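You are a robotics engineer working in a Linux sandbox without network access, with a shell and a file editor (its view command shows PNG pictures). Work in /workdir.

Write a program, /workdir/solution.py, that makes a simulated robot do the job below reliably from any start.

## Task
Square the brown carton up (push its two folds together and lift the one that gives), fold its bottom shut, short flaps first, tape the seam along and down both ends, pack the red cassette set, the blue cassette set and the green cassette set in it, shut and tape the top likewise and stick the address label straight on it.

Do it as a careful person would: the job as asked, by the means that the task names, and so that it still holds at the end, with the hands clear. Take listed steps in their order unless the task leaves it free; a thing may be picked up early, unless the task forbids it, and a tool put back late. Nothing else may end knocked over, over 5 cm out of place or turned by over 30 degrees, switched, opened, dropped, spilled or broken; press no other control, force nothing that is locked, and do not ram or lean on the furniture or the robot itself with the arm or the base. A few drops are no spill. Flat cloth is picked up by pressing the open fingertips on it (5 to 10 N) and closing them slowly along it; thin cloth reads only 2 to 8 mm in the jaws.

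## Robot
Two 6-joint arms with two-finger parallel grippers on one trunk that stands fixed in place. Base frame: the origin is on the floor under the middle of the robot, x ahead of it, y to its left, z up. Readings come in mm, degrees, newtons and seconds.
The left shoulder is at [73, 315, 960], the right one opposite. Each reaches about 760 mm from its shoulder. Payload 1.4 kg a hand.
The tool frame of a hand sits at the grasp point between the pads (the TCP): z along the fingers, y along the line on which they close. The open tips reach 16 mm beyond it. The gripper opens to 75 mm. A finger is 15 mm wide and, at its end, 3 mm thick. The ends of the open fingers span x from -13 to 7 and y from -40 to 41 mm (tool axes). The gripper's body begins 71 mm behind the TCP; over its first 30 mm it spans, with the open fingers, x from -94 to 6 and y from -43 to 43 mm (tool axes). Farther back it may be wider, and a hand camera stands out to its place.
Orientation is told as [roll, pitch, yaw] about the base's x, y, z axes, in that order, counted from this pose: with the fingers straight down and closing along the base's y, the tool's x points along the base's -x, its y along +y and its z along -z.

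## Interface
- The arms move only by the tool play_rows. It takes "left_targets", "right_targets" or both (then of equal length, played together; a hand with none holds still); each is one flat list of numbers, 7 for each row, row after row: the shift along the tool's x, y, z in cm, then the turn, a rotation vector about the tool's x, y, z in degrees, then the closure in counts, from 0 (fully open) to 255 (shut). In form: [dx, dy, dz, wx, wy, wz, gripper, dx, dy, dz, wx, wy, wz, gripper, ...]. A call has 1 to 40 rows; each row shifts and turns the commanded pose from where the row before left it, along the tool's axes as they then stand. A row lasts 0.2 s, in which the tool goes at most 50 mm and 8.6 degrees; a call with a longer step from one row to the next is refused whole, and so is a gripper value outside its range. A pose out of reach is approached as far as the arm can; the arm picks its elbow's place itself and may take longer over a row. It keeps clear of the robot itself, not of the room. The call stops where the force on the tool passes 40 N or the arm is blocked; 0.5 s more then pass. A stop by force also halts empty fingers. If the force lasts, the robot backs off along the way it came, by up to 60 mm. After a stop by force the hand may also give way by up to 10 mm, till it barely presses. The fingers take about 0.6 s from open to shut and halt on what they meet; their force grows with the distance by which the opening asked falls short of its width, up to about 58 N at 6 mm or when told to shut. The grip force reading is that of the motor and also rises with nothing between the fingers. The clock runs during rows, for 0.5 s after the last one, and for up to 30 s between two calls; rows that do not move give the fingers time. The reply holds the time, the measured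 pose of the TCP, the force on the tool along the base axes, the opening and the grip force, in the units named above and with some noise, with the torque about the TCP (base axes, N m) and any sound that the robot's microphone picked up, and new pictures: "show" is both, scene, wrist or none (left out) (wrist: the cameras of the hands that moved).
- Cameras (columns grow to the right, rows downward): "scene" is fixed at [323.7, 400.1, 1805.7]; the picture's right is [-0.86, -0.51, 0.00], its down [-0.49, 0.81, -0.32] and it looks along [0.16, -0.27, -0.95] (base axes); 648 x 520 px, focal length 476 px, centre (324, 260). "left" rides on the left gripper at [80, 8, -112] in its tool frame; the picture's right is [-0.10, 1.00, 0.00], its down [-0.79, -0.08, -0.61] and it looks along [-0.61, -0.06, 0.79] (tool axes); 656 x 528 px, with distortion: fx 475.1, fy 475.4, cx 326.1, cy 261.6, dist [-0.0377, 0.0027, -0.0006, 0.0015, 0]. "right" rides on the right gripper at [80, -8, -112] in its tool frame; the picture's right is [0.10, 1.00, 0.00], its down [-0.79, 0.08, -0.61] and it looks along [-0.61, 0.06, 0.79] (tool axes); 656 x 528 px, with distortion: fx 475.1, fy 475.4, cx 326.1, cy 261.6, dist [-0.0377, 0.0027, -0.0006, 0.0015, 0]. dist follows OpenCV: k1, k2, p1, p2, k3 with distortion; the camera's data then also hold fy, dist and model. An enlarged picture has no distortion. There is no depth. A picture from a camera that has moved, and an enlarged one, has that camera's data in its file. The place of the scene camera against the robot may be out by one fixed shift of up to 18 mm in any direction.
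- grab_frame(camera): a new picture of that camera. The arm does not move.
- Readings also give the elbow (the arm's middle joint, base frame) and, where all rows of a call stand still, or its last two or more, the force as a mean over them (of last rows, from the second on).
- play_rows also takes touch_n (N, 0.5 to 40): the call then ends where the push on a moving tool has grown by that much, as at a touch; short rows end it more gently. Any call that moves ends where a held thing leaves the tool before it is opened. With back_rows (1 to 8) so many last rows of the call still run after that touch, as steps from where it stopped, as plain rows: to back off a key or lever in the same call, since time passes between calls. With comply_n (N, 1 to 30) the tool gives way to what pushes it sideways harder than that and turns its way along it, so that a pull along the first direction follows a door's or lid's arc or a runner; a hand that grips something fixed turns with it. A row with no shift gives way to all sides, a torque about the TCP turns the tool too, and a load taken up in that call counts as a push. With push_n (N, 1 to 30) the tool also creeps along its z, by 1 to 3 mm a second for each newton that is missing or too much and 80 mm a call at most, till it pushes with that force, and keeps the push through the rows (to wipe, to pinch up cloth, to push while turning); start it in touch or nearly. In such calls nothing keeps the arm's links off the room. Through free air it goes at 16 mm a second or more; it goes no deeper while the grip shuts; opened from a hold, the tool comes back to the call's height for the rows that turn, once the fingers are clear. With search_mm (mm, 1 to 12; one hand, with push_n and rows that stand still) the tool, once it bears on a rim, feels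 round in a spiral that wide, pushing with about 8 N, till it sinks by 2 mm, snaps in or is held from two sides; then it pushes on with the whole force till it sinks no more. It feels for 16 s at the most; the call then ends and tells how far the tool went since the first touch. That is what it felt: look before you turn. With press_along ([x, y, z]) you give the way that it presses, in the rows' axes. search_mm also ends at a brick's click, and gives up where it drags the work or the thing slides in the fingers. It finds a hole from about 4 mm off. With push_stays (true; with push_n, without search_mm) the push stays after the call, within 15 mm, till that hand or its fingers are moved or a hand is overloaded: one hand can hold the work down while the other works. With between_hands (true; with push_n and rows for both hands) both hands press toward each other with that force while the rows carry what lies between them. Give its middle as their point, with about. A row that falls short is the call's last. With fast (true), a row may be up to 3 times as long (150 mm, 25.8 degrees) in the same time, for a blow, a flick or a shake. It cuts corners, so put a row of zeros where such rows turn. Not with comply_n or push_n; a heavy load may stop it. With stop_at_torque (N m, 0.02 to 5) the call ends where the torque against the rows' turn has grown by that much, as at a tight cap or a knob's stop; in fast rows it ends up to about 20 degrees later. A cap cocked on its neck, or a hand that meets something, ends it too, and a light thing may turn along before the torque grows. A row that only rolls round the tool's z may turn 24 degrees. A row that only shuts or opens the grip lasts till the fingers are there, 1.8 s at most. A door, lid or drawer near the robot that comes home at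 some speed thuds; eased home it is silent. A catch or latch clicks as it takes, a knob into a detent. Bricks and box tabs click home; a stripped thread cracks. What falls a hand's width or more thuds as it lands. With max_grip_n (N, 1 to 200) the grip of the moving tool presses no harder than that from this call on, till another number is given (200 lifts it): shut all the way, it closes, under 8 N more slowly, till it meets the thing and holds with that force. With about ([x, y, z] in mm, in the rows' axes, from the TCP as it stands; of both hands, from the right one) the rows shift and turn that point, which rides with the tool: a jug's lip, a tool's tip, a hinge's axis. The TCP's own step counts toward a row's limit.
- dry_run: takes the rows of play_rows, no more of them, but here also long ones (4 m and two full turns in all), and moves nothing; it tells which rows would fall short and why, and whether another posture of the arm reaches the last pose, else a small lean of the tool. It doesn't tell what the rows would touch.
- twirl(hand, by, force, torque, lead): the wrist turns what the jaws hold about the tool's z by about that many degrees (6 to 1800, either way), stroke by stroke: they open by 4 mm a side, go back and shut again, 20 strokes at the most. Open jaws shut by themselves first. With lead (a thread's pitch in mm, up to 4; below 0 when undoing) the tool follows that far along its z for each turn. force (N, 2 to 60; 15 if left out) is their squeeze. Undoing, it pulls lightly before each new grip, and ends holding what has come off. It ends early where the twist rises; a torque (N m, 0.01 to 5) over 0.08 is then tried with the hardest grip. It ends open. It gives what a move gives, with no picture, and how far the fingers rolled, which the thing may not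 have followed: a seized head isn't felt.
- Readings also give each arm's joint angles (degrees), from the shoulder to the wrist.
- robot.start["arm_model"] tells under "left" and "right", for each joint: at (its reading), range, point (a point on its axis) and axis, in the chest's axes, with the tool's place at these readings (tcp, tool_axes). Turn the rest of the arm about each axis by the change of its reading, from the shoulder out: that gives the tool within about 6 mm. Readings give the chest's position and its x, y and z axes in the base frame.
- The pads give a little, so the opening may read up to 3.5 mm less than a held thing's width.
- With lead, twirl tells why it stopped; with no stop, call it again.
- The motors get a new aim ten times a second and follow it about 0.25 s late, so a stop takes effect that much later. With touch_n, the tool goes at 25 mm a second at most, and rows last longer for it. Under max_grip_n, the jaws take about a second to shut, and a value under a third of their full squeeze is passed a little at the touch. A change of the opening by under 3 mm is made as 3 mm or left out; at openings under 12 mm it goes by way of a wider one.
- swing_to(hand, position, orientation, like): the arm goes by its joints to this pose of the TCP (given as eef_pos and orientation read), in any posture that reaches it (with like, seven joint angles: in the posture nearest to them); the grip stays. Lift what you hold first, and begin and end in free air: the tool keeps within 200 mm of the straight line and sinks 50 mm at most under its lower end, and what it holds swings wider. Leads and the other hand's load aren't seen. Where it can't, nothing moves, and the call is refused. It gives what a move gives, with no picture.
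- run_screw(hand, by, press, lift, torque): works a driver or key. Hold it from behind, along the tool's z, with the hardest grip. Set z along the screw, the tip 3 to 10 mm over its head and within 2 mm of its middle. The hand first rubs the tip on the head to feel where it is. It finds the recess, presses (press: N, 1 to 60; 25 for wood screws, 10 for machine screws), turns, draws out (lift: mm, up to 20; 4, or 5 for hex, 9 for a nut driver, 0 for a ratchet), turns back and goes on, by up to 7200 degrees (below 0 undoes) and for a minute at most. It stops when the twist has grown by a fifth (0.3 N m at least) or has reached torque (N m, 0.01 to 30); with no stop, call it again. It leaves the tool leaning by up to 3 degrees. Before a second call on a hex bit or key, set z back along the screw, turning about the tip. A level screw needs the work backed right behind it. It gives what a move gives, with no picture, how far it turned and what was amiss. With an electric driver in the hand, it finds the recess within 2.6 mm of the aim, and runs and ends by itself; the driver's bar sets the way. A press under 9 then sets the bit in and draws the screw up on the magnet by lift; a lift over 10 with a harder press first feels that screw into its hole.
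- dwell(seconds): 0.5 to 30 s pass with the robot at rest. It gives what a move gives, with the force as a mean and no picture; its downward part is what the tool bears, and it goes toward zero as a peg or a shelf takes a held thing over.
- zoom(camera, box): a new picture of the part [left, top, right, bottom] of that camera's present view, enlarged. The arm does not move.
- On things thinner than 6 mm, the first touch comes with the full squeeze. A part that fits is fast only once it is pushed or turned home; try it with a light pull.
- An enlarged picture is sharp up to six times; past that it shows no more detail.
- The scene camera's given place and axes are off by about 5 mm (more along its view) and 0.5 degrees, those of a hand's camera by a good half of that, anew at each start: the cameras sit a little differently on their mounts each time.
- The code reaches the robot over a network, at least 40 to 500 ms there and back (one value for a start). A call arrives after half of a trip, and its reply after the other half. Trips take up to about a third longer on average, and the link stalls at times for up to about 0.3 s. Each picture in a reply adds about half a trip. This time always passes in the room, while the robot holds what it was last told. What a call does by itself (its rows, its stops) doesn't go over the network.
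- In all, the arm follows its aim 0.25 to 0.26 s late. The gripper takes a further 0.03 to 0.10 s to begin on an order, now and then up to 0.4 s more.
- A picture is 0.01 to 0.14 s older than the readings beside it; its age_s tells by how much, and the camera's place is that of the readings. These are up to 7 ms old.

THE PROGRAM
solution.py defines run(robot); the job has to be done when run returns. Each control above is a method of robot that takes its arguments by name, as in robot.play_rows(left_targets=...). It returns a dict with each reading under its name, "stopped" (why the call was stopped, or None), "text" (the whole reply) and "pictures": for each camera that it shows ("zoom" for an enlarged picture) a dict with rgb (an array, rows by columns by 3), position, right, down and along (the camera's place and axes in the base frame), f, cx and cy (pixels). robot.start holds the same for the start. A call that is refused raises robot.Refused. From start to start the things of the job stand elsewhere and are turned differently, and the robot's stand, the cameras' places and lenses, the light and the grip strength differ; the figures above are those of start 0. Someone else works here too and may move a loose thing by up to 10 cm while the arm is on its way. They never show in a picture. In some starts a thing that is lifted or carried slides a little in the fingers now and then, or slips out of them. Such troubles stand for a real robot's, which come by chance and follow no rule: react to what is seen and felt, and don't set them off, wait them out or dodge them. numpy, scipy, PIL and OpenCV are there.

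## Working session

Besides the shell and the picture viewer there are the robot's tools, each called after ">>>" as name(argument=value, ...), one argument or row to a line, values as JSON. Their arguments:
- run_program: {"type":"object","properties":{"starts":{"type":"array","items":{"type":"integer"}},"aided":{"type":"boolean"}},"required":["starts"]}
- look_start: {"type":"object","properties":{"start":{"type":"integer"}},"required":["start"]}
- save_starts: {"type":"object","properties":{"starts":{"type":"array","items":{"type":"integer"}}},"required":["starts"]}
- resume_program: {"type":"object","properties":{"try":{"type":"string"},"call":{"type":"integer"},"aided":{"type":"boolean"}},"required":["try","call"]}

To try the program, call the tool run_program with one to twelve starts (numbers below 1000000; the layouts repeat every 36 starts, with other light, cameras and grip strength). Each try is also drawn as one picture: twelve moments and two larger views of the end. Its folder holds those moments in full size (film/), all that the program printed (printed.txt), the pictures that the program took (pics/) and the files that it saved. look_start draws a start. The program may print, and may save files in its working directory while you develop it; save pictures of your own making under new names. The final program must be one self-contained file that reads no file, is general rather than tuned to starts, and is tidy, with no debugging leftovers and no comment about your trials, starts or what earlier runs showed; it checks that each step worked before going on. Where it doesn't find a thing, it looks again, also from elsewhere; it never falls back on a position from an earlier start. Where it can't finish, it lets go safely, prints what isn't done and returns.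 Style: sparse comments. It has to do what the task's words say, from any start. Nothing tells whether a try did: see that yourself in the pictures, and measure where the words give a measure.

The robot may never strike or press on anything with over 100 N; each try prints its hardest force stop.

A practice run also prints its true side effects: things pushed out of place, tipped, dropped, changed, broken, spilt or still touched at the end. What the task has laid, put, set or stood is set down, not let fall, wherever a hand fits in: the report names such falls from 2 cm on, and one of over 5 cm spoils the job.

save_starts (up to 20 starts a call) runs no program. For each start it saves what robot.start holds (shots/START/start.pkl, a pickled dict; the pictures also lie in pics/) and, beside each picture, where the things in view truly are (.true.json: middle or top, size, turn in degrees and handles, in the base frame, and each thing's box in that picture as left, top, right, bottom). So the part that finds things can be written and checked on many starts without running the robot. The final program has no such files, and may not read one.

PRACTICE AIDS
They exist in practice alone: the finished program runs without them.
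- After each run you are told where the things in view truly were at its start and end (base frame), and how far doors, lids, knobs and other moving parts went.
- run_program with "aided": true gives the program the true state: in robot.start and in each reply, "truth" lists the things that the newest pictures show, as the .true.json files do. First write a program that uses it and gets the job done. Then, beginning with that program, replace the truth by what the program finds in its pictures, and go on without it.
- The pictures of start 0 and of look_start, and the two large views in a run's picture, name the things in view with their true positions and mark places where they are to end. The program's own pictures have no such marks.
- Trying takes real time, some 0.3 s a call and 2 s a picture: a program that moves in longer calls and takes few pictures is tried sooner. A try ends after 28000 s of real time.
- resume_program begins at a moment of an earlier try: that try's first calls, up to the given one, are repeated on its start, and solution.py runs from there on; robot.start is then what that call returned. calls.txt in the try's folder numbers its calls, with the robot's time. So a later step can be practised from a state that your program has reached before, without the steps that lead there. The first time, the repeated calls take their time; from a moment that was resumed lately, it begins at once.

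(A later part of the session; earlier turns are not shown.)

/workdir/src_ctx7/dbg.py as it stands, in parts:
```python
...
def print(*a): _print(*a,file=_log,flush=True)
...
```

```bash
cd /workdir; cat an.py; grep -n -A14 '>> 12' runs/085_start141/log.txt | cut -c1-220; cat src/kin.py
```

```text
import pickle,numpy as np,itertools
src=open('/workdir/solution.py').read().replace("open('log.txt','w')","__import__('sys').stdout")
exec(compile(src,'/workdir/solution.py','exec'),globals())
class R0: start=pickle.load(open('/workdir/shots/13/start.pkl','rb'))
a=Arms(R0); B=[TABLE_TOP,easel((658,-1),-98,470),Block((325,-416,777),-71,(122,144,76)),Block((538,-452,769),-99,(307,125,58))]
def why(side,ps,Rs,blocks,width=10,load=None,touched=()):
    q,room=inverse(side,ps,Rs); b=arm_balls(side,q,width,load)
    for i in range(len(ps)):
        d=np.array([k.distance(b[i,:,:3])-b[i,:,3] for k in list(blocks)+ROBOT_BODY]); d[len(blocks):,:4]=99; k,j=np.unravel_index(d.argmin(),d.shape)
        print('  ',side[0],i,ps[i].round().astype(int).tolist(),'q',q[i].round().astype(int).tolist(),'room',int(room[i]),'gap',int(d.min()),'block',k,'ball',j,'touched',int(gap(arm_balls(side,q[i],width,tips=False),touched)))
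LAY=pickle.load(open('/workdir/layouts.pkl','rb'))
def bench(st):
    l=LAY[st]; b=object.__new__(Bench); b.a=Arms(R0); b.things={}; b.packed=[]; b.table=l['table']; b.things['leaflet']=easel(l['leaf'][:2],l['leaf'][2],470)
    b.set_gun(vec(*l['gun'])); b.set_box(lying(*l['flat'])); b.set_label(vec(*l['label'])); b.things.update({c:cassette(*p) for c,p in zip(ORDER,l['cas'])})
    for s in SIDES: b.a.aim[s]=forward(s,vec(-40,-5,88,75,90,0))[:2]
    b.spot=Carton((485,-50,859),-40); return b
I=lambda v:np.round(v).astype(int).tolist()
__all__=[k for k in globals() if not k.startswith('__')]
def load(run,ck):
    st=dec(pickle.load(open(f'/workdir/runs/{run}/ck_{ck}.pkl','rb'))); FOOT.update(st['FOOT']); ZERO.update(st['ZERO'])
    b=object.__new__(Bench); b.a=object.__new__(Arms); vars(b).update(st['b']); vars(b.a).update(st['a']); b.a.reply=st['reply']; return b
__all__.append('load')
265:>> 12 stick the label on
266-label grip (85 30 -1 3) -6.0
267-label grip (85 30 1 3) -0.6
268-best 3
269-carry 3.5 [503.1  -8.8 790. ] [490.3  -1.1 789.2] ([ 0.18 -0.97 -0.18] [ 0.54  0.81 -0.22])
270-moved? [ 1.7 -2.4 -0.1  0.3] 82.0 1610
271-span [-2.5 74.4 18. ] [ -1.6 -71.6  27. ]
272-  #669 squeezed (l (-11 -6 8) (4 7 0) 48.8) (r (2 3 9) (-7 -8 0) 0.0)
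273-span 146.3 147.5
274-  #670 half (l (-11 -7 7) (5 7 -2) 48.8) (r (1 4 12) (-5 -8 1) 0.0)
275-span 146.3 147.0
276-  #671 carried (l (-14 -8 5) (2 7 0) 48.8) (r (-3 2 2) (-4 -9 3) 0.0)
277-  lift 1.8 (89.6 88.3)
278-  seen [502.2  -2.8 789.2] -23.9 89.7 [89.5 89.8 91.  90. ] | W 89.7 Bb:90 Lb:90 Bt:90 Ft:90 Lt:90 Rt:90 ([511.5   0.  790. ]) ((-23.0 90))
279-best 3
import itertools
import re

import cv2
import numpy as np
from scipy import linalg, ndimage, sparse
from scipy.optimize import least_squares
from scipy.spatial.transform import Rotation as Rot

X, Y, Z = np.eye(3)
SIDES = ('left', 'right')
OTHER = {'left': 'right', 'right': 'left'}
SIGN = {'left': -1.0, 'right': 1.0}
DOWN = np.diag([-1.0, 1.0, -1.0])
AHEAD = np.array([[0, 0, 1.0], [0, 1, 0], [-1, 0, 0]])
LIMITS = np.array([[-148, 173], [-88, 118], [2, 175], [-88, 88], [2, 178], [-118, 118]], float)
UPPER, FORE, FORE_ANGLE = 264.0, np.hypot(245, 60), np.arctan2(60, 245)
TIP = np.array([0, 0, 16.0])
TABLE = 740.0
STIFFNESS = np.array([360, 400, 400, 14, 13.5, 14])
FLEX = np.array([0, 0.12, 0, 0.42, 0.7, 0.5])
HAND_WEIGHT = 9.0 * Z, np.array([-30, 0, -100.0])
READ_FOOT = {side: np.array([60, -300 * SIGN[side], 960]) for side in SIDES}
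FOOT_AXES = Rot.from_euler('y', -0.55, degrees=True).as_matrix()
# The survey corrects these: where each arm's foot truly is, and the error of each joint's reading.
FOOT = dict(READ_FOOT)
ZERO = {side: np.zeros(6) for side in SIDES}


def vec(*v):
    return np.array(v, float)


def norm(v):
    return np.linalg.norm(v, axis=-1)


def unit(v):
    return np.asarray(v, float) / norm(v)[..., None]


def sin(deg):
    return np.sin(np.radians(deg))


def cos(deg):
    return np.cos(np.radians(deg))


def heading(deg):
    return vec(cos(deg), sin(deg), 0)


def bearing(v):
    return np.degrees(np.arctan2(v[1], v[0]))


def wrap(deg, period=360.0):
    return (deg + period / 2) % period - period / 2


def rot(axis, deg):
    """Rotation matrix, or a stack of them for an array of angles."""
    k = np.cross(np.eye(3), unit(axis))
    deg = np.asarray(deg, float)[..., None, None]
    return np.eye(3) + sin(deg) * k + (1 - cos(deg)) * (k @ k)


def rotvec(R):
    return np.degrees(Rot.from_matrix(R).as_rotvec())


def from_rotvec(w):
    return Rot.from_rotvec(np.radians(w)).as_matrix()


def from_rpy(rpy):
    return Rot.from_euler('xyz', rpy, degrees=True).as_matrix() @ DOWN


def frame(z, y):
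    """Tool axes with the fingers along z, closing as nearly as can be along y."""
    z = unit(z)
    y = unit(y - z * (z @ y))
    return np.column_stack([np.cross(y, z), y, z])


def forward(side, q):
    """TCP, tool axes and the (origin, axes) of upper arm, forearm and wrist, for one or many postures."""
    s, q = SIGN[side], np.moveaxis(np.asarray(q, float), -1, 0)
    R0 = FOOT_AXES @ rot(Z, s * q[0])
    shoulder = FOOT[side] + R0 @ vec(20, 0, 0)
    R1 = R0 @ rot(Y, q[1])
    elbow = shoulder + R1 @ vec(0, 0, UPPER)
    R2 = R1 @ rot(Y, q[2] - 90)
    wrist = elbow + R2 @ vec(245, 0, 60)
    R3 = R2 @ rot(Y, q[3])
    R5 = R3 @ rot(Z, -s * (q[4] - 90)) @ rot(X, s * q[5])
    tcp = wrist + R3 @ vec(74, 0, 0) + R5 @ vec(166.3, 0, -44)
    return tcp, R5 @ AHEAD, ((shoulder, R1), (elbow, R2), (wrist, R3))


def inverse(side, p, R):
    """Joint angles for one or many poses, and the degrees left to the nearest limit."""
    s = SIGN[side]
    x, y, z = np.moveaxis((p - R @ vec(44, 0, 166.3) - FOOT[side]) @ FOOT_AXES, -1, 0)
    azimuth = np.degrees(np.arctan2(y, x))
    M = rot(Z, -azimuth) @ FOOT_AXES.T @ R @ AHEAD.T
    pitch = wrap(np.degrees(np.arctan2(-M[..., 2, 0], M[..., 0, 0])) - 60) + 60
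    yaw = np.degrees(np.arcsin(np.clip(M[..., 1, 0], -1, 1)))
    M = rot(Z, -yaw) @ rot(Y, -pitch) @ M
    roll = np.degrees(np.arctan2(M[..., 2, 1], M[..., 1, 1]))
    r, h = np.hypot(x, y) - 20 - 74 * cos(pitch), z + 74 * sin(pitch)
    d = np.hypot(r, h)
    bend = np.arccos(np.clip((d * d - UPPER ** 2 - FORE ** 2) / (2 * UPPER * FORE), -1, 1))
    lean = np.degrees(np.arctan2(r, h) - np.arctan2(FORE * np.sin(bend), UPPER + FORE * np.cos(bend)))
    elbow = np.degrees(bend + FORE_ANGLE)
    q = np.stack([s * azimuth, lean, elbow, pitch - lean - elbow + 90, 90 - s * yaw, s * roll], -1)
    room = np.minimum(q - ZERO[side] - LIMITS[:, 0], LIMITS[:, 1] + ZERO[side] - q).min(-1)
    return q, np.minimum(room, (UPPER + FORE - d) / 2)


def read_joints(side, p, R):
    """The joints' readings that go with a pose as the robot tells it."""
    return inverse(side, FOOT[side] + FOOT_AXES @ (p - READ_FOOT[side]), FOOT_AXES @ R)[0]


def read_pose(side, q):
    """The pose that the robot tells for these readings of its joints."""
    p, R, _ = forward(side, q)
    return READ_FOOT[side] + (p - FOOT[side]) @ FOOT_AXES, FOOT_AXES.T @ R


def jacobian(side, q):
    """Shift in mm and turn in degrees of the tool for each degree of each joint."""
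    p, R, _ = forward(side, np.vstack([q, q + 0.01 * np.eye(6)]))
    return np.hstack([p[1:] - p[0], rotvec(R[1:] @ R[0].T)]).T / 0.01


def torques(side, q, force, at):
    """The joints' torques with which the tool's point at pushes with force."""
    return jacobian(side, q).T @ np.concatenate([np.degrees(force), np.cross(forward(side, q)[1] @ at, force)]) / 1000


def yielding(side, q, force, at):
    """By how many degrees the soft joints give way under that push."""
    return np.degrees(torques(side, q, force, at) / STIFFNESS)


def droop(side, q, weight=None):
    """What weight bends the joints by beyond their readings."""
    return -FLEX * sum(torques(side, q, *w) for w in (HAND_WEIGHT, weight) if w is not None)


def braced(side, p, R, force, at=TIP):
    """The pose to ask for so that the soft joints hold the tool at (p, R) while its point at pushes with force."""
    q = inverse(side, p, R)[0]
    return forward(side, q + yielding(side, q, force, at))[:2]
```

```bash
cd /workdir && cut -c1-240 runs/087_start133/log.txt | head -50; grep -n -A12 '^label \[' runs/085_start141/log.txt | cut -c1-220 | head -24; cat src/space.py
```

```text
>> 10 fold the top shut
spot 8 [485. -50. -40.]
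square 11.0 89.9 140.0 (left right) [485. -50. -40.]
moved? [-0.2  2.3 -1.1 -0.1] 90.0 1100
  #581 pinched W 89.7 Bb:90 Fb:90 Lb:90 Rb:90 Bt:-1 Ft:1 ([436.5  37.5 790. ]) ((-175.0 90)) (l (0 0 0) (-1 0 0) 2.6) (r (0 -1 -1) (-1 0 1) 2.6)
  #583 sheared W 89.7 Bb:90 Fb:90 Lb:90 Ft:-1 ([488.  -47.5 790. ]) ((141.0 90)) (l (0 -3 2) (-2 2 -2) 2.6) (r (-4 -3 0) (-1 0 0) 2.6)
  lift -0.6 (96.0)
  seen [487.1 -46.4 790. ] -39.0 90.1 [-0.9 -0.3 -0.7 -1.8] | W 89.7 Bb:90 Fb:90 Rb:90 Ft:-1 ([488.  -47.5 790. ]) ((141.0 90))
straddle 10.2 [[-0.59  0.   -0.81] [ 0.    1.    0.  ] [ 0.81  0.   -0.59]]
moved? [ 0.6 -0.5 -1.7  0.2] 89.1 1280
right [  3.5 -25.8  41.7] left [-58.6   0.2  42.4]
right [  1.3 -25.3  40. ] left [-58.6   0.2  42.4]
right [ -1.1 -25.   39.6] left [-58.5   0.3  42.4]
  #603 straddled W 89.7 Bb:90 Fb:90 Lb:90 Rb:90 Ft:-1 Lt:96 Rt:101 ([488. -48. 790.]) ((141.0 90)) (l (-11 9 -15) (1 0 4) 74.9) (r (-6 2 -1) (0 -2 1) 74.9)
first 5.9 [-88.1  72.6  94. ] [[-0.34 -0.01 -0.94] [ 0.    1.   -0.01] [ 0.94 -0.   -0.34]] 75.0 dip -6.0
  #614 first W 89.7 Bb:90 Fb:90 Lb:90 Rb:90 Bt:65 Ft:-1 Lt:88 Rt:88 ([488.5 -47.5 790. ]) ((141.0 90)) (l (-4 1 -11) (2 -1 0) 3.3) (r (-2 1 1) (0 0 0) 74.9)
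second 9.0 [-59.9 -96.1 103.1] [[-0.5  -0.75 -0.43] [-0.87  0.43  0.25] [ 0.    0.5  -0.87]]
  #617 second W 89.7 Bb:90 Fb:90 Lb:90 Rb:90 Bt:42 Ft:84 Lt:89 Rt:89 ([488. -47. 790.]) ((140.0 90)) (l (-5 1 -8) (1 1 0) 3.0) (r (-9 -8 -8) (-1 -1 5) 0.0)
  lift -0.3 (99.2)
  seen [486.2 -46.3 790. ] -40.3 90.2 [78.  94.4 36.4 44.3] | W 89.7 Bb:90 Fb:90 Rb:90 Bt:37 Ft:43 Lt:86 Rt:86 ([487.5 -47.  790. ]) ((140.0 90))
== checkpoint 10 call 629 t 1046.1 cpu 6.4
DONE
291:label [ 244.4 -206.7  -83.4] [ 244.4 -205.   -83.2] (((252.0 -204.0 815.0) -83.0))
292-  #709 open tip [ 222.2 -205.4  820. ]  [ -1.9  -9.4 -12.9] 74.8
293-  #710 raised tip [ 236.9 -210.9  828.8]  [-0.8 -2.  -1.8] 75.0
294-  #711 pinched tip [ 207.5 -214.9  830.8]  [-1.5 -1.6 -1. ] 0.0
295-  #712 peeled tip [ 255.1 -210.8  940.4]  [ 0.53  0.19 -0.6 ] 0.0
296-label grip (85 30 1 3) -0.5
297:label [ 244.4 -205.   -83.2] [ 244.4 -205.2  -83.1] (((252.0 -204.0 815.0) -83.0))
298-  #725 open tip [ 222.  -205.7  819.7]  [ -0.5 -10.3 -11.4] 74.8
299-  #726 raised tip [ 238.8 -211.3  829. ]  [-1.4 -2.7 -0.8] 75.0
300-  #727 pinched tip [ 208.4 -216.4  831.2]  [-1.1 -1.2 -0.3] 0.0
301-  #728 peeled tip [ 255.7 -211.3  940.9]  [ 1.2 -0.4  0. ] 0.0
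302-label grip (85 30 1 3) -0.4
303:label [ 244.4 -205.2  -83.1] [ 244.4 -204.6  -83.3] (((252.0 -204.0 815.0) -83.0))
304-  #741 open tip [ 222.1 -204.5  819.8]  [ -1.9  -9.  -11.9] 74.5
305-  #742 raised tip [ 237.8 -210.4  828.5]  [-1.8 -1.3 -0.6] 74.5
306-  #743 pinched tip [ 208.1 -215.6  830. ]  [-2.2  0.4  0.6] 0.0
307-  #744 peeled tip [ 256.2 -210.   940.3]  [-0.65  0.62  0.28] 0.0
308-label grip (85 30 1 3) -0.6
309:label [ 244.4 -204.6  -83.3] [ 244.3 -204.5  -83.5] (((252.0 -204.0 815.0) -83.0))
310-  #757 open tip [ 221.5 -204.4  819.3]  [  1.3  -9.3 -10.5] 74.8
311-  #758 raised tip [ 240.4 -209.1  829.4]  [-1.7 -2.8 -0.6] 74.8
312-  #759 pinched tip [ 210.  -213.5  831.4]  [-1.5 -1.8  0.1] 0.0
313-  #760 peeled tip [ 258.4 -210.3  940.5]  [-0.2  0.6  1. ] 0.0
314-label grip (85 30 1 3) -0.8
# Balls (x, y, z, radius) that cover the arm's links, the hand and one finger.
LINK_BALLS = (
    np.array([(0, 0, z, 42) for z in (70, 135, 200, 264)], float),
    np.array([(x, 0, 60, r) for x, r in ((40, 40), (90, 34), (140, 32), (190, 34), (245, 44))], float),
    np.array([(40, 0, 0, 34), (74, 0, 38, 34), (74, 0, 62, 32)], float))
HAND_BALLS = np.array([(x, y, -78, 14) for x in (-83, -57, -31, -5) for y in (-31, 0, 31)]
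                      + [(-85, 0, -102, 14), (-44, 0, -112, 30), (-44, 0, -140, 30), (-44, 0, -168, 34)]
                      + [(x, 0, -126, 9) for x in (5, 25, 45, 65)] + [(88, 0, -123, 21)], float)
FINGER_BALLS = np.array([(1, 1, 12, 4), (2, 2, -3, 4), (-16, 2, -3, 4), (0, 5, -25, 6), (-16, 5, -25, 6),
                         (-34, 5, -25, 6), (-3, 10, -50, 10), (-27, 10, -50, 10), (-52, 10, -50, 10),
                         (-84, 10, -61, 10)], float)
FINGER_HULL = np.array([(6, 1.5, 14, 1), (-5, 1.5, 14, 1)] + [(x, y, -70, 1) for x in (6, -94) for y in (0, 22)], float)


class Block:
    """A box with its middle, its axes and its full size."""

    def __init__(self, middle, axes, size):
        self.middle, self.size = np.array(middle, float), np.array(size, float)
        self.axes = rot(Z, axes) if np.isscalar(axes) else axes

    def distance(self, points):
        d = np.abs((points - self.middle) @ self.axes) - self.size / 2
        return norm(np.maximum(d, 0)) + np.minimum(d.max(-1), 0)


def place_balls(balls, p, R):
    centres = p[..., None, :] + balls[:, :3] @ np.swapaxes(R, -1, -2)
    return np.concatenate([centres, np.broadcast_to(balls[:, 3:], centres.shape[:-1] + (1,))], -1)


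def arm_balls(side, q, width, load=None, tips=True):
    """Balls round the arm in postures q; without tips the finger ends are left out."""
    p, R, links = forward(side, q)
    finger = FINGER_BALLS[0 if tips else 3:] + vec(0, width / 2, 0, 0)
    hand = [HAND_BALLS, finger, finger * vec(1, -1, 1, 1)] + ([] if load is None else [load])
    parts = [place_balls(b, *link) for b, link in zip(LINK_BALLS, links)]
    return np.concatenate(parts + [place_balls(np.concatenate(hand), p, R)], -2)


def arm_solids(side, q, width, load=None):
    """Groups of balls whose hulls cover the arm, for what it hides from a camera."""
    p, R, links = forward(side, q)
    finger = FINGER_HULL + vec(0, width / 2, 0, 0)
    hand = [HAND_BALLS[:13], HAND_BALLS[13:16], HAND_BALLS[16:], finger, finger * vec(1, -1, 1, 1)] + ([] if load is None else [load])
    return [place_balls(b, *link) for b, link in zip(LINK_BALLS, links)] + [place_balls(b, p, R) for b in hand]


def outline(block, spacing=20.0):
    """Points round a block at its middle height, as balls without size."""
    corners = block.size[:2] / 2 * np.array([(1, 1), (-1, 1), (-1, -1), (1, -1), (1, 1)])
    rim = np.concatenate([np.linspace(p, q, int(norm(q - p) / spacing) + 1, False) for p, q in zip(corners, corners[1:])])
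    return np.pad(block.middle + rim @ block.axes[:, :2].T, ((0, 0), (0, 1)))


def gap(balls, blocks):
    """The least distance between the balls and the blocks."""
    least = np.full(balls.shape[:-2], 1e3)
    for block in blocks:
        least = np.minimum(least, (block.distance(balls[..., :3]) - balls[..., 3]).min(-1))
    return least


def gap_between(a, b):
    """The least distance between two arms; the robot wants more room round the links than round the hands."""
    ra, rb = (c[..., 3] + 9 * (np.arange(c.shape[-2]) < 12) for c in (a, b))
    return (norm(a[..., :, None, :3] - b[..., None, :, :3]) - ra[..., :, None] - rb[..., None, :]).min((-1, -2))


TABLE_TOP = Block((600, 0, TABLE - 50), 0, (1200, 2400, 100))
ROBOT_BODY = [Block((0, 0, 870), 0, (330, 900, 50)), Block((0, 0, 1200), 0, (70, 70, 700)),
              Block((0, 0, 1620), 0, (260, 420, 220))]


def hand(azimuth, tilt, roll=0.0):
    """Tool axes: fingers lean from straight down toward azimuth, then the hand rolls about them."""
    return rot(Z, azimuth) @ rot(Y, -np.asarray(tilt, float)) @ DOWN @ rot(Z, roll)


def hands(azimuths, tilts, rolls):
    return hand(*np.array(list(itertools.product(azimuths, tilts, rolls)), float).T)


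def easel(foot, yaw, width=425.0):
    """The leaning leaflet and its stand; foot is the middle of its lower edge, which runs along yaw."""
    back = np.cross(heading(yaw), Z)
    back *= np.sign(back[0])
    axes = frame(Z * cos(30) + back * sin(30), back)
    return Block(vec(*foot[:2], TABLE) + axes @ vec(0, 60, 140), axes, (width, 125, 325))
```

```bash
cd /workdir && sed -n 280,295p runs/085_start141/log.txt | cut -c1-200; sed -n 700,713p runs/085_start141/calls.txt | cut -c1-200; ls runs/085_start141/pics | sed -n 1,400p | grep -E '^(70[0-9]|71[0-3])'; cat pc.py
```

```text
carry 4.1 [502.2  -2.8 789.2] [471.   10.4 789.2] ([-0.03 -0.98 -0.21] [ 0.39  0.89 -0.22])
moved? [ 2.9 -2.  -1.9 -0.3] 73.0 1520
span [-2.6 73.4 19.3] [ -0.1 -71.4  26.5]
  #687 squeezed (l (-2 -5 7) (0 5 -2) 48.5) (r (2 0 4) (-2 -6 -2) 0.0)
span 144.9 145.2
  #688 half (l (-1 -4 11) (2 4 -4) 48.5) (r (-4 1 6) (-2 -4 -1) 0.0)
span 144.9 143.6
  #689 carried (l (1 -4 -2) (-2 7 2) 48.5) (r (-2 1 -2) (-1 -7 4) 0.0)
  lift 0.6 (81.2 46.0)
  seen [472.1  13.  789.2] 6.7 89.9 [89.5 90.1 92.8 93.1] | W 89.7 Bb:90 Fb:90 Lb:90 Bt:90 Ft:90 Lt:90 Rt:90 ([480.   16.5 790. ]) ((7.0 90))
label grip (85 30 1 3) -0.6
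label [ 244.4 -206.7  -83.4] [ 244.4 -205.   -83.2] (((252.0 -204.0 815.0) -83.0))
  #709 open tip [ 222.2 -205.4  820. ]  [ -1.9  -9.4 -12.9] 74.8
  #710 raised tip [ 236.9 -210.9  828.8]  [-0.8 -2.  -1.8] 75.0
  #711 pinched tip [ 207.5 -214.9  830.8]  [-1.5 -1.6 -1. ] 0.0
  #712 peeled tip [ 255.1 -210.8  940.4]  [ 0.53  0.19 -0.6 ] 0.0
700 1418.6 s play_rows
701 1419.9 s play_rows
702 1421.2 s dwell
703 1421.5 s grab_frame
704 1421.9 s zoom
705 1424.3 s play_rows
706 1425.6 s play_rows
707 1426.7 s play_rows
708 1427.8 s play_rows
709 1428.8 s play_rows
710 1432.0 s play_rows
711 1436.7 s play_rows
712 1442.2 s play_rows
713 1444.0 s play_rows
710_left.json
710_left.png
712_right.json
712_right.png
713_zoom.json
713_zoom.png
from tools import *
# pc.py COLS W RUN:call,call ... : pictures taken at these calls
import re
ims=[]
for spec in sys.argv[3:]:
    run,calls=spec.split(':'); d='runs/'+run
    pics=sorted((f for f in glob.glob(d+'/pics/*.png') if not os.path.basename(f).startswith('000')),key=lambda f:int(os.path.basename(f).split('_')[0]))
    takes=[int(l.split()[0]) for l in open(d+'/calls.txt') if l.split()[-1] in ('zoom','grab_frame')]
    for c in map(int,calls.split(',')):
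        k=min(range(len(takes)),key=lambda i:abs(takes[i]-c))
        im=(255*(np.array(Image.open(pics[k]).convert('RGB'))/255.)**.7).astype(np.uint8); cv2.putText(im,f'{run[-2:]} #{takes[k]}',(4,22),0,.8,(255,255,0),2); ims.append(im)
grid(ims,int(sys.argv[1]),int(sys.argv[2]))
```

```bash
cd /workdir && ls runs/085_start141/pics | wc -l; python3 - <<'EOF'
import glob,os
d='runs/085_start141'
takes=[(int(l.split()[0]),l.split()[-1]) for l in open(d+'/calls.txt') if l.split()[-1] in ('zoom','grab_frame')]
print([t for t in takes if 690<t[0]<735])
EOF
python3 pc.py 2 640 085_start141:703,704,713,719
```

```text
494
[(694, 'grab_frame'), (696, 'grab_frame'), (697, 'zoom'), (703, 'grab_frame'), (704, 'zoom'), (714, 'zoom'), (719, 'grab_frame'), (720, 'zoom'), (730, 'zoom')]
```

View /tmp/m.png

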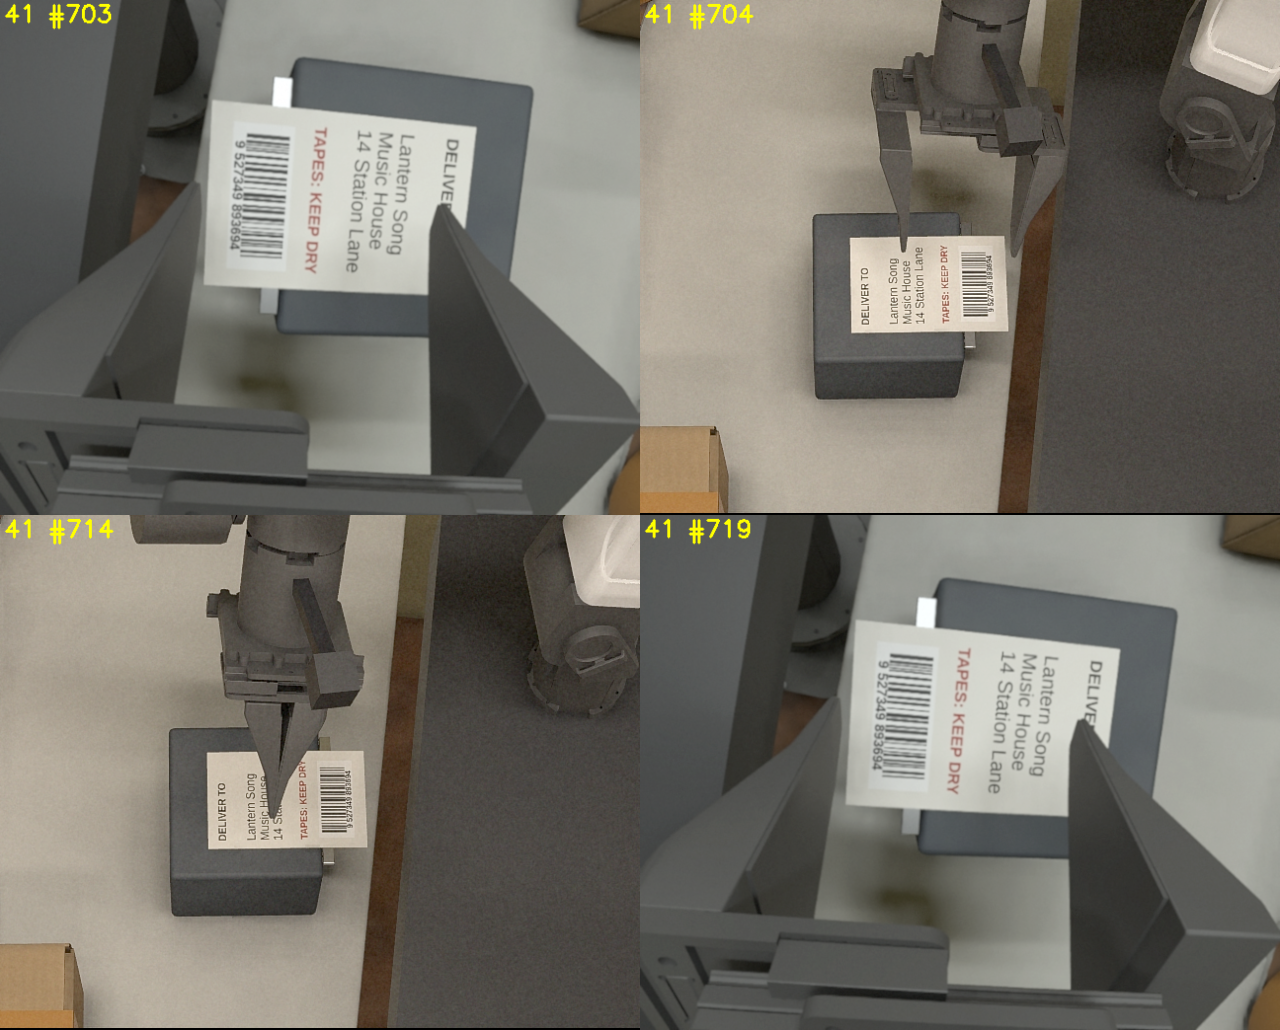

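```bash
cd /workdir && for d in runs/083_* runs/084_* runs/085_*; do s=${d##*start}; echo "$s L$((s%36)) $(grep '^label grip' $d/log.txt | tail -1 | cut -c11-) | $(grep -c ' open tip' $d/log.txt) | $(grep '^label \[' $d/log.txt | head -1 | sed 's/.*(((//' ) | $(grep ' open tip' $d/log.txt | head -1 | cut -c45-)"; done
```

```text
108 L0  (66 0 -1 10) 6 | 1 | 455.0 -280.0 815.0) -90.0)) | 7  0.6 -1.8] 75.0
109 L1  | 0 |  | 
110 L2  | 0 |  | 
111 L3  (66 0 -1 10) 6 | 1 | 357.0 -320.0 815.0) -75.0)) | 45 -0.11 -0.71] 74.5
112 L4  | 0 |  | 
113 L5  (66 0 -1 10) 6 | 1 | 362.0 -202.0 815.0) -101.0)) | 95 -0.83 -0.2 ] 74.8
114 L6  (66 0 -1 10) 6 | 1 | 374.0 -157.0 815.0) -112.0)) | 2 -0.2 -2.1] 75.0
115 L7  | 0 |  | 
116 L8  (66 0 -1 10) 6 | 1 | 339.0 -298.0 815.0) -114.0)) |    0.1 -1.2] 74.9
117 L9  (66 0 -1 10) 6 | 1 | 349.0 -262.0 815.0) -87.0)) | 9 0.8  0.35] 74.9
118 L10  (66 0 -1 10) 6 | 1 | 455.0 -280.0 815.0) -90.0)) | 8 -1.4 -1. ] 74.9
119 L11  (66 0 -1 10) 6 | 1 | 397.0 -278.0 815.0) -88.0)) | 75 -0.4  -0.18] 74.7
120 L12  (66 0 -1 10) 6 | 1 | 290.0 -374.0 815.0) -99.0)) | 2  -0.17 -0.16] 75.0
121 L13  (81 30 1 10) 6 | 1 | 305.0 -424.0 815.0) -71.0)) | 71 -0.96  0.54] 74.8
122 L14  | 0 |  | 
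123 L15  (66 0 -1 10) 6 | 1 | 355.0 -230.0 815.0) -90.0)) | 57  0.18 -0.76] 74.9
124 L16  (81 -30 -1 10) 6 | 1 | 385.0 -329.0 815.0) -61.0)) | 5 -0.2 -2.1] 74.7
125 L17  (66 0 -1 10) 6 | 1 | 455.0 -230.0 815.0) -90.0)) | 58 -0.25  0.59] 75.0
126 L18  (85 -30 -1 10) 6 | 1 | 422.0 -420.0 815.0) -75.0)) | 4 -0.3 -1.2] 75.0
127 L19  (66 0 -1 10) 6 | 1 | 370.0 -348.0 815.0) -95.0)) | 66 -0.14  0.03] 75.0
128 L20  (66 0 -1 10) 6 | 1 | 389.0 -288.0 815.0) -98.0)) | 39  0.16 -0.57] 75.0
129 L21  (66 0 -1 10) 6 | 1 | 378.0 -369.0 815.0) -91.0)) | 3 -1.4 -1.1] 75.0
130 L22  (66 0 -1 10) 6 | 1 | 355.0 -330.0 815.0) -90.0)) |  0.  1.3] 75.0
131 L23  (66 15 -1 10) 6 | 1 | 398.0 -306.0 815.0) -90.0)) | 3 -0.8  0.1] 75.0
132 L24  (66 15 -1 10) 6 | 1 | 361.0 -273.0 815.0) -92.0)) |   -0.4  1.6] 75.1
133 L25  (66 0 -1 10) 6 | 1 | 381.0 -296.0 815.0) -113.0)) | 55  0.7   0.22] 74.9
134 L26  (66 0 -1 10) 6 | 1 | 337.0 -248.0 815.0) -87.0)) | 35  0.68 -0.42] 75.0
135 L27  (81 15 -1 3) 6 | 1 | 273.0 -213.0 815.0) -106.0)) |  1.8 1.2] 74.9
136 L28  | 0 |  | 
137 L29  (66 15 -1 10) 6 | 1 | 295.0 -292.0 815.0) -102.0)) | 2 -0.4  0.9] 75.0
138 L30  | 0 |  | 
139 L31  (66 0 -1 10) 6 | 1 | 280.0 -269.0 815.0) -112.0)) | 5  2.8 -0.9] 75.0
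140 L32  (66 0 -1 10) 6 | 1 | 305.0 -280.0 815.0) -90.0)) | 7 -0.3 -2.6] 74.7
141 L33  (85 30 1 3) -0.9 | 18 | 252.0 -204.0 815.0) -83.0)) | .9  -9.4 -12.9] 74.8
142 L34  (66 0 -1 10) 6 | 1 | 359.0 -277.0 815.0) -63.0)) | 6 -0.5 -1.6] 75.0
143 L35  (66 0 -1 10) 6 | 1 | 328.0 -306.0 815.0) -94.0)) | 6  1.2  0.8] 74.8
```

```bash
cd /workdir && cat src/carry.py
```

```text
# How far the fingers lean across a cassette set as they come down on it, how wide they stand, and how awkward that is.
TAKES = np.array([(0, 56, 0), (11, 61, 4.4), (-11, 61, 4.4), (22, 67, 8.8), (-22, 67, 8.8), (0, 44, 14)])
STRAIGHT_DOWN = np.outer((85, 12, 0), Z)


def cassette_grips(shifts, tilts=(0, 7, 14, 25)):
    """The tool's poses in a cassette set's frame."""
    grips = list(itertools.product(shifts, sorted({*tilts, *(-t for t in tilts)}), (1, -1)))
    return (np.array([vec(shift, 0, 26) for shift, _, _ in grips]),
            np.array([frame(vec(sin(tilt), 0, -cos(tilt)), Y * flip) for _, tilt, flip in grips]))


def leaning(grips, lean):
    """The grips with the fingers leaning across the set, which tilts into line with them as they close."""
    return grips[0] - vec(0, 14 * sin(lean), 17 * abs(sin(lean))), rot(X, lean) @ grips[1]


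def from_above(thing, grips, way):
    ps = thing.middle + grips[0] @ thing.axes.T
    return ps[:, None] + way, repeated(thing.axes @ grips[1], len(way))


def putting_scores(a, goal, grips, way, obstacles):
    return a.score('left', *from_above(goal, grips, way), 46, obstacles, other=False)


def taking_scores(b, colour, grips):
    """For each way to come down and each grip. Taken both aslant and off its middle, a set may swing in the fingers."""
    way, around = np.outer((0, 30, 70), Z), b.blocks(colour)
    swings = 7 * np.outer(np.abs(TAKES[:, 0]) > 15, grips[0][:, 0] != 0)
    return np.array([b.a.score('left', *from_above(b.things[colour], leaning(grips, lean), way), width, around, other=False)
                     for lean, width, _ in TAKES]) - swings


def cassette_again(b, colour, views, least=0.58):
    """A cassette set as it stands or lies now, first sought where it was; or None."""
    old, others, masked = b.things[colour], b.solids(colour), b.blocks('carton', 'feeder', *ORDER)
    yaw, found, best = bearing(old.axes[:, 0]), None, least
    for form, anywhere in itertools.product((cassette, toppled), (False, True)):
        for guess in cassette_guesses(views, colour, form, others, masked) if anywhere else [(*old.middle[:2], yaw)]:
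            k, support, _ = fit(lambda k: [form(*k)], (*guess, 0), (6, 6, 4, 1.5), views, colour, others, 6)
            if support > best:
                found, best = form(*k[:2], yaw + wrap(k[2] - yaw, 180)), support + 0.05
            if best > 0.88:
                return found
    return found


def seek_cassette(b, colour):
    b.things[colour] = b.search(f'{colour} cassette set', lambda views: cassette_again(b, colour, views), b.things[colour].middle, ['left'])


def stays_put(b, colour):
    """With the left hand over a cassette set: finds it again and returns whether it is about as it was."""
    old = b.things[colour]
    now = cassette_again(b, colour, [b.e.hand('left'), b.e.scene(old.middle, 380)])
    if now is None:
        seek_cassette(b, colour)
        return False
    b.things[colour] = now
    return norm(now.middle - old.middle) < 12 and norm(rotvec(old.axes.T @ now.axes)) < 10


def glance(b):
    """Notes where the cassette sets, the gun and the feeder are if the fixed camera shows them elsewhere."""
    views = [b.e.scene(vec(470, y, TABLE), 600) for y in (300, -300)]
    for colour in (c for c in ORDER if c in b.things):
        now = cassette_again(b, colour, views, 0.68)
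        if now is not None and norm(now.middle - b.things[colour].middle) > 15:
            note('glance', colour, b.things[colour].middle, now.middle)
            b.things[colour] = now
    for again, old, keep in ((gun_again, b.gun, b.set_gun), (label_again, b.label, b.set_label)):
        pose = again(b, views)
        if pose is not None and 15 < norm(pose[:2] - old[:2]) < 130:
            note('glance', old, pose)
            keep(pose)


def hold_cassette(a, grip):
    centres = (np.array(list(itertools.product((-42, 0, 42), (0,), (-20, 20)))) - grip[0]) @ grip[1]
    a.hold('left', np.column_stack([centres, np.full(6, 23)]), 1.7, -grip[0] @ grip[1])


def lose_cassette(b, colour, grip):
    """Finds a set that has slipped out of the fingers, and whatever it may have struck."""
    a = b.a
    b.things[colour] = cassette(*a.point('left')[:2], bearing(a.pose('left')[1] @ grip[1][0]))
    a.hold('left', None)
    a.grip('left', 47)
    a.shift('left', Z * np.clip(TABLE + 160 - a.point('left')[2], 0, 100), speed=20)
    seek_cassette(b, colour)
    glance(b)


def scooping(thing, grip, side):
    """A toppled set all but fills the jaws: one finger goes down beside it and nudges it along while the other comes down."""
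    finger, poses = vec(0, 37.5 * side * np.sign(grip[1][2, 1]), 16), []
    for beside, up, roll in ((12, 70, 22), (12, 6, 22), (-5, 6, 22), (-9, 6, 12), (-13, 6, 0), (-13, 0, 0)):
        R = rot(X, side * roll) @ grip[1]
        poses.append(holding((thing.middle, thing.axes), (grip[0] + grip[1] @ finger + vec(0, up, side * beside) - R @ finger, R)))
    return poses


def path_score(a, poses, around):
    return a.score('left', *(np.array([x]) for x in zip(*poses)), 75, around[1:], around[:1], False)[0]


def scooping_plan(b, thing, around):
    """The grip on a toppled set and the side it is scooped from; and their score."""
    grips = [(vec(0, 3 + 16 * cos(tilt), 0), frame(vec(sin(tilt), -cos(tilt), 0), Z * flip)) for tilt in (0, 18, -18, 35, -35) for flip in (1, -1)]
    return first_good(itertools.product(grips, (1, -1)), [lambda option: path_score(b.a, scooping(thing, *option), around)], 5)


def righting_plan(b, colour, grip):
    """The poses by which the hand sets a scooped set down nearly upright and draws its finger out from under it."""
    thing, around = b.things[colour], b.blocks(colour)
    places, outlines = parking_places(b, floor_taken([b.things['carton']]))
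    places = sorted(itertools.compress(places, gap(outlines, around[1:]) > 45), key=lambda p: norm(p.middle - thing.middle))

    def way(place, roll):
        p, R = holding((place.middle, place.axes @ rot(X, 17) @ rot(Y, roll)), grip)
        return [(p + Z * 60, R), (p + Z * 2, R), (p + Z * 2 - unit(R[:, 2] * (1, 1, 0)) * 55, R)]

    def room_beyond(poses):
        fallen = vec(*(poses[1][0] + 1.2 * (poses[1][0] - poses[2][0]))[:2], TABLE + 20, 0)
        return min(inside(b.table, fallen), gap(fallen[None], around[1:])) - 55

    ways = (way(turned, roll) for place in places[::3] for turned in either_way(place) for roll in (0, 180))
    return first_good(ways, [room_beyond, lambda poses: path_score(b.a, poses, around)], 2.5)


def drag_cassette(b, colour):
    """Presses on a toppled set that cannot be scooped where it lies and slides it toward open table."""
    a, thing, around = b.a, b.things[colour], b.blocks(colour)
    rim, top, leans = outline(thing), thing.middle + Z * CASSETTE[1] / 2, hands(range(0, 360, 30), (10, 25, 40), range(-90, 91, 45))

    def merit(d):
        rims = rim + np.outer((0, 0.2, 0.4, 0.7, 1), (*d, 0))[:, None]
        room = np.minimum(gap(rims, around[1:]), inside(b.table, rims).min(-1) + 15)
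        return min(room[-1], 90) - abs(norm((top + d - FOOT['left'])[:2]) - 390) / 2 - 20 * max(0, min(room[0], 12) - room.min())

    def plan(d, side):
        tips = top + np.outer((0, 0, 0.5, 1, 1), d) + np.outer((45, 0, 0, 0, 45), Z)
        scores, ps, Rs = tip_plan(a, side, tips, leans, around, [])
        return best_path((np.minimum(scores, 6) - 2 * Rs[:, 0, 2, 2], ps, Rs))

    shifts = sorted((far * heading(yaw) for far in (60, 120) for yaw in range(0, 360, 20)), key=merit, reverse=True)[:6]
    (d, side), score = first_good(itertools.product(shifts, SIDES), [lambda option: plan(*option)[0]], 4)
    note('drag', colour, side, top, d, score)
    if score < 0:
        raise Trouble(f'the toppled {colour} cassette set is out of reach')
    _, ps, Rs = plan(d, side)
    a.closure[side] = 255
    a.reach(side, ps[0], Rs[0], b.blocks())
    a.move(side, ps[1] + Z * 15, speed=10)
    if a.feel(side, -Z, 28) is not None:
        start = a.pose(side)[0]
        a.play({side: [braced(side, start + d * t, Rs[0], -Z * 6) for t in np.linspace(0, 1, 22)]})
        b.things[colour] = Block(thing.middle + d, thing.axes, thing.size)
    a.move(side, a.pose(side)[0] + Z * 50, Rs[0], speed=10)
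    a.park('right', b.blocks())
    seek_cassette(b, colour)


def right_cassette(b, colour):
    """Stands a toppled cassette set on its long edge again, or at least brings it nearer to that."""
    a, ((grip, side), taking) = b.a, scooping_plan(b, b.things[colour], b.blocks(colour))
    way, putting = righting_plan(b, colour, grip) if taking >= 0 else (None, -np.inf)
    note('right', colour, taking, putting, grip[1][:, 2], way and way[1][0])
    if putting < -2:
        return drag_cassette(b, colour)
    a.closure['left'] = 0
    a.reach('left', *scooping(b.things[colour], grip, side)[0], b.blocks())
    a.level('left')
    if not stays_put(b, colour):
        return None
    poses = scooping(b.things[colour], grip, side)
    a.move('left', *poses[0])
    a.play({'left': through(poses[:2], 12) + through(poses[1:], 3, 2.5)})
    if not 66 < a.grip('left', 0, max_grip_n=14) < 74:
        a.grip('left', 75)
        a.move('left', *poses[0], speed=10)
        return seek_cassette(b, colour)
    hold_cassette(a, grip)
    try:
        a.shift('left', Z * 35, speed=10)
        a.travel('left', *way[0], b.blocks(colour))
        a.level('left')
        a.move('left', way[1][0] + Z * 14, speed=8)
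        a.feel('left', -Z, 30, 3)
    except Slipped:
        return lose_cassette(b, colour, grip)
    a.hold('left', None)
    b.things[colour] = cassette(*a.point('left')[:2], bearing(way[1][1] @ grip[1][0]))
    a.grip('left', 75)
    a.shift('left', -Z * 3, speed=2)
    a.shift('left', way[2][0] - way[1][0], speed=4)
    a.shift('left', Z * 40)
    return seek_cassette(b, colour)


def pick_cassette(b, colour, goals, way, obstacles, grips):
    """Grips a cassette set so that it can be set down at one of the goals; returns that goal and the grip, or None."""
    a, putting = b.a, np.array([putting_scores(b.a, g, grips, way, obstacles) for g in goals])[:, None]
    awkward = 6 * np.abs(grips[1][:, 0, 2]) + np.abs(grips[0][:, 0]) / 6 + TAKES[:, 2:]
    for _ in range(10):
        thing = b.things[colour]
        if thing.axes[2, 2] < 0.5:
            right_cassette(b, colour)
            continue
        scores = np.minimum(taking_scores(b, colour, grips) - 2, putting)
        table = np.minimum(scores, 7) * 3 - awkward - 0.3 * np.arange(len(goals))[:, None, None]
        g, i, k = np.unravel_index(np.argmax(table), table.shape)
        note('pick', colour, g, TAKES[i], grips[0][k], grips[1][k][:, 2], scores[g, i, k], goals[g].middle[:2])
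        if scores[g, i, k] < -1:
            return None
        grip, (lean, width, _) = (grips[0][k], grips[1][k]), TAKES[i]
        p, R = holding((thing.middle, thing.axes), leaning(grip, lean))
        a.closure['left'] = counts(width)
        a.reach('left', p + Z * 70, R, b.blocks())
        if not stays_put(b, colour):
            continue
        p, R = holding((b.things[colour].middle, b.things[colour].axes), leaning(grip, lean))
        a.move('left', p + Z * 45, R)
        if width < 50:
            a.level('left')
        if not a.move('left', p, speed=12) and 30 < a.grip('left', 0, max_grip_n=14) < 42 + abs(lean) / 1.5:
            hold_cassette(a, grip)
            return goals[g], grip
        a.grip('left', width)
        a.move('left', p + Z * 70, R)
        seek_cassette(b, colour)
    raise Trouble(f'the {colour} cassette set could not be gripped')


def lower_cassette(b, colour, stops, ready):
    """Takes the held set down by the stops; returns whether it got there, and else lifts it out again."""
    a = b.a
    a.travel('left', *stops[0], b.blocks(colour), margin=26)
    a.level('left')
    if not ready():
        return False
    stopped = a.play({'left': through(stops[:-1], 16) + glide(stops[-2], (stops[-1][0] - Z * 2, stops[-1][1]), 4)})
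    note('put', a.lag('left'), a.opening('left'), a.reply['left_grasp_force'])
    if a.opening('left') < 20:
        raise Slipped('the cassette set has left the fingers')
    left = stops[-1][0] - a.pose('left')[0]
    if norm(left) < 14 or not stopped and norm(left[:2]) < 8 and norm(left) < 19:
        return True
    a.play({'left': through([a.pose('left')] + [stop for stop in stops[::-1] if stop[0][2] > a.pose('left')[0][2]], 16)})
    return False


def set_aside(b, colour, grip):
    """Lowers the held set onto free table near where it stood."""
    a, home, around = b.a, b.things[colour], b.blocks(colour)
    places, outlines = parking_places(b, floor_taken([b.things['carton']]))
    places = sorted(itertools.compress(places, gap(outlines, around[1:]) > 30), key=lambda p: norm(p.middle - home.middle))
    fits = lambda place: putting_scores(a, place, (grip[0][None], grip[1][None]), STRAIGHT_DOWN, around)[0]
    b.things[colour] = place = first_good((turned for p in (home, *places) for turned in either_way(p)), [fits], 4)[0]
    p, R = holding((place.middle, place.axes), grip)
    a.travel('left', p + STRAIGHT_DOWN[0], R, around)
    a.move('left', p + Z * 35, speed=12)
    a.feel('left', -Z, 45, 4)


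def move_cassette(b, colour, goals, way, obstacles, grips, ready=lambda: True):
    """Carries a cassette set to one of the goals, to which way leads down; returns False if no grip serves.

    If the goal is not ready or free, the set is put aside."""
    a = b.a
    for _ in range(4):
        picked = pick_cassette(b, colour, goals, way, obstacles, grips)
        if picked is None:
            return False
        goal, grip = picked
        p, R = holding((goal.middle, goal.axes), grip)
        stops = [(p + offset, R) for offset in way]
        try:
            a.shift('left', Z * 35, speed=10)
            there = lower_cassette(b, colour, stops, ready)
            if not there:
                set_aside(b, colour, grip)
        except Slipped:
            lose_cassette(b, colour, grip)
            continue
        a.hold('left', None)
        a.grip('left', 47)
        if not there:
            a.shift('left', Z * 85, speed=22)
            raise Trouble(f'the place for the {colour} cassette set is not free')
        a.play({'left': through(stops[::-1], 22)})
        b.things[colour] = goal
        return True
    raise Trouble(f'the {colour} cassette set keeps slipping')


def floor_taken(blocks, plans=()):
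    """The cells of the table that the blocks take, and the hands where their plans bring them as low as a cassette set."""
    taken = np.any([block.distance(GROUND + Z * (block.middle[2] - TABLE)) < 0 for block in blocks], 0).astype(np.uint8)
    for plan in plans:
        for side, path in plan.items():
            balls = arm_balls(side, inverse(side, *path)[0], 48).reshape(-1, 4)
            for *centre, radius in balls[balls[:, 2] - balls[:, 3] < TABLE + CASSETTE[2] + 12]:
                cv2.circle(taken, [int(i) for i in cells(vec(*centre))[::-1]], int(radius / CELL + 0.5), 1, -1)
    return taken > 0


def cells(points):
    index = np.clip(np.rint((points - GROUND[0, 0])[..., :2] / CELL).astype(int), 0, np.subtract(GROUND.shape[:2], 1))
    return index[..., 0], index[..., 1]


def room_from(taken, outlines):
    return ndimage.distance_transform_edt(~taken, CELL)[cells(outlines[..., :3])].min(-1)


def parking_places(b, taken):
    """Free places at which the left hand can set a cassette set down and pick it up again, and their outlines."""
    grid = itertools.product(np.arange(b.table[0] + 32, 660, 20), np.arange(-100, 780, 20), range(0, 180, 30))
    places = [cassette(*pose) for pose in grid]
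    outlines, reach = np.array([outline(p) for p in places]), np.array([p.middle - FOOT['left'] for p in places]) * (1, 1, 0)
    radial = np.abs((unit(reach) * [p.axes[:, 0] for p in places]).sum(1))
    free = ((room_from(taken, outlines) > 22) & (gap(outlines, b.blocks(*ORDER)[1:]) > 36) & (inside(b.table, outlines, (12, 18)).min(-1) > 0)
            & (norm(reach) > 235) & (norm(reach) < 475 + 55 * radial))
    return [p for p, ok in zip(places, free) if ok], outlines[free]


def clear_away(b, taken, wanted=None, also=()):
    """Sets the cassette sets that stand on taken cells down elsewhere, and off the wanted cells if it can be.

    Returns whether any was moved."""
    waiting = [c for c in ORDER if c in b.things]
    todo = sorted((c for c in waiting if c in also or room_from(taken, outline(b.things[c])) < 10), key=lambda c: -b.things[c].middle[1])
    if not todo:
        return False
    b.a.park('right', b.blocks())
    places, outlines = parking_places(b, taken)
    apart = lambda blocks: gap(outlines, blocks) > 30
    lasting = room_from(taken if wanted is None else wanted, outlines) > 22
    for _ in range(8):
        colour, old = todo[0], b.things[todo[0]]
        free = np.flatnonzero(apart([b.things[c] for c in waiting if c != colour]))
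        left = apart([b.things[c] for c in waiting if c not in todo]) * (1 + 3 * lasting) * (len(todo) > 1)
        cost = [norm(places[i].middle - old.middle) / 400 - 2 * lasting[i] - 3 * left @ apart([places[i]]) / (left.sum() + 1) for i in free]
        best = free[np.argsort(cost)]
        goals = [turned for i in (*best[:8], *best[8::9][:8]) for turned in either_way(places[i])]
        note('clear', colour, todo, len(places), len(free), lasting[free].sum())
        if goals and move_cassette(b, colour, goals, STRAIGHT_DOWN, b.blocks(colour), cassette_grips((0, -25, 25), (0, 12, 25, 38, 50))):
            todo.pop(0)
        else:
            todo = [c for c in waiting if c not in todo] + todo[1:] + todo[:1]
        if not todo:
            return True
    raise Trouble('there is no room for the cassette sets')


def either_way(block):
    return [Block(block.middle, rot(Z, turn) @ block.axes, block.size) for turn in (0, 180)]
```

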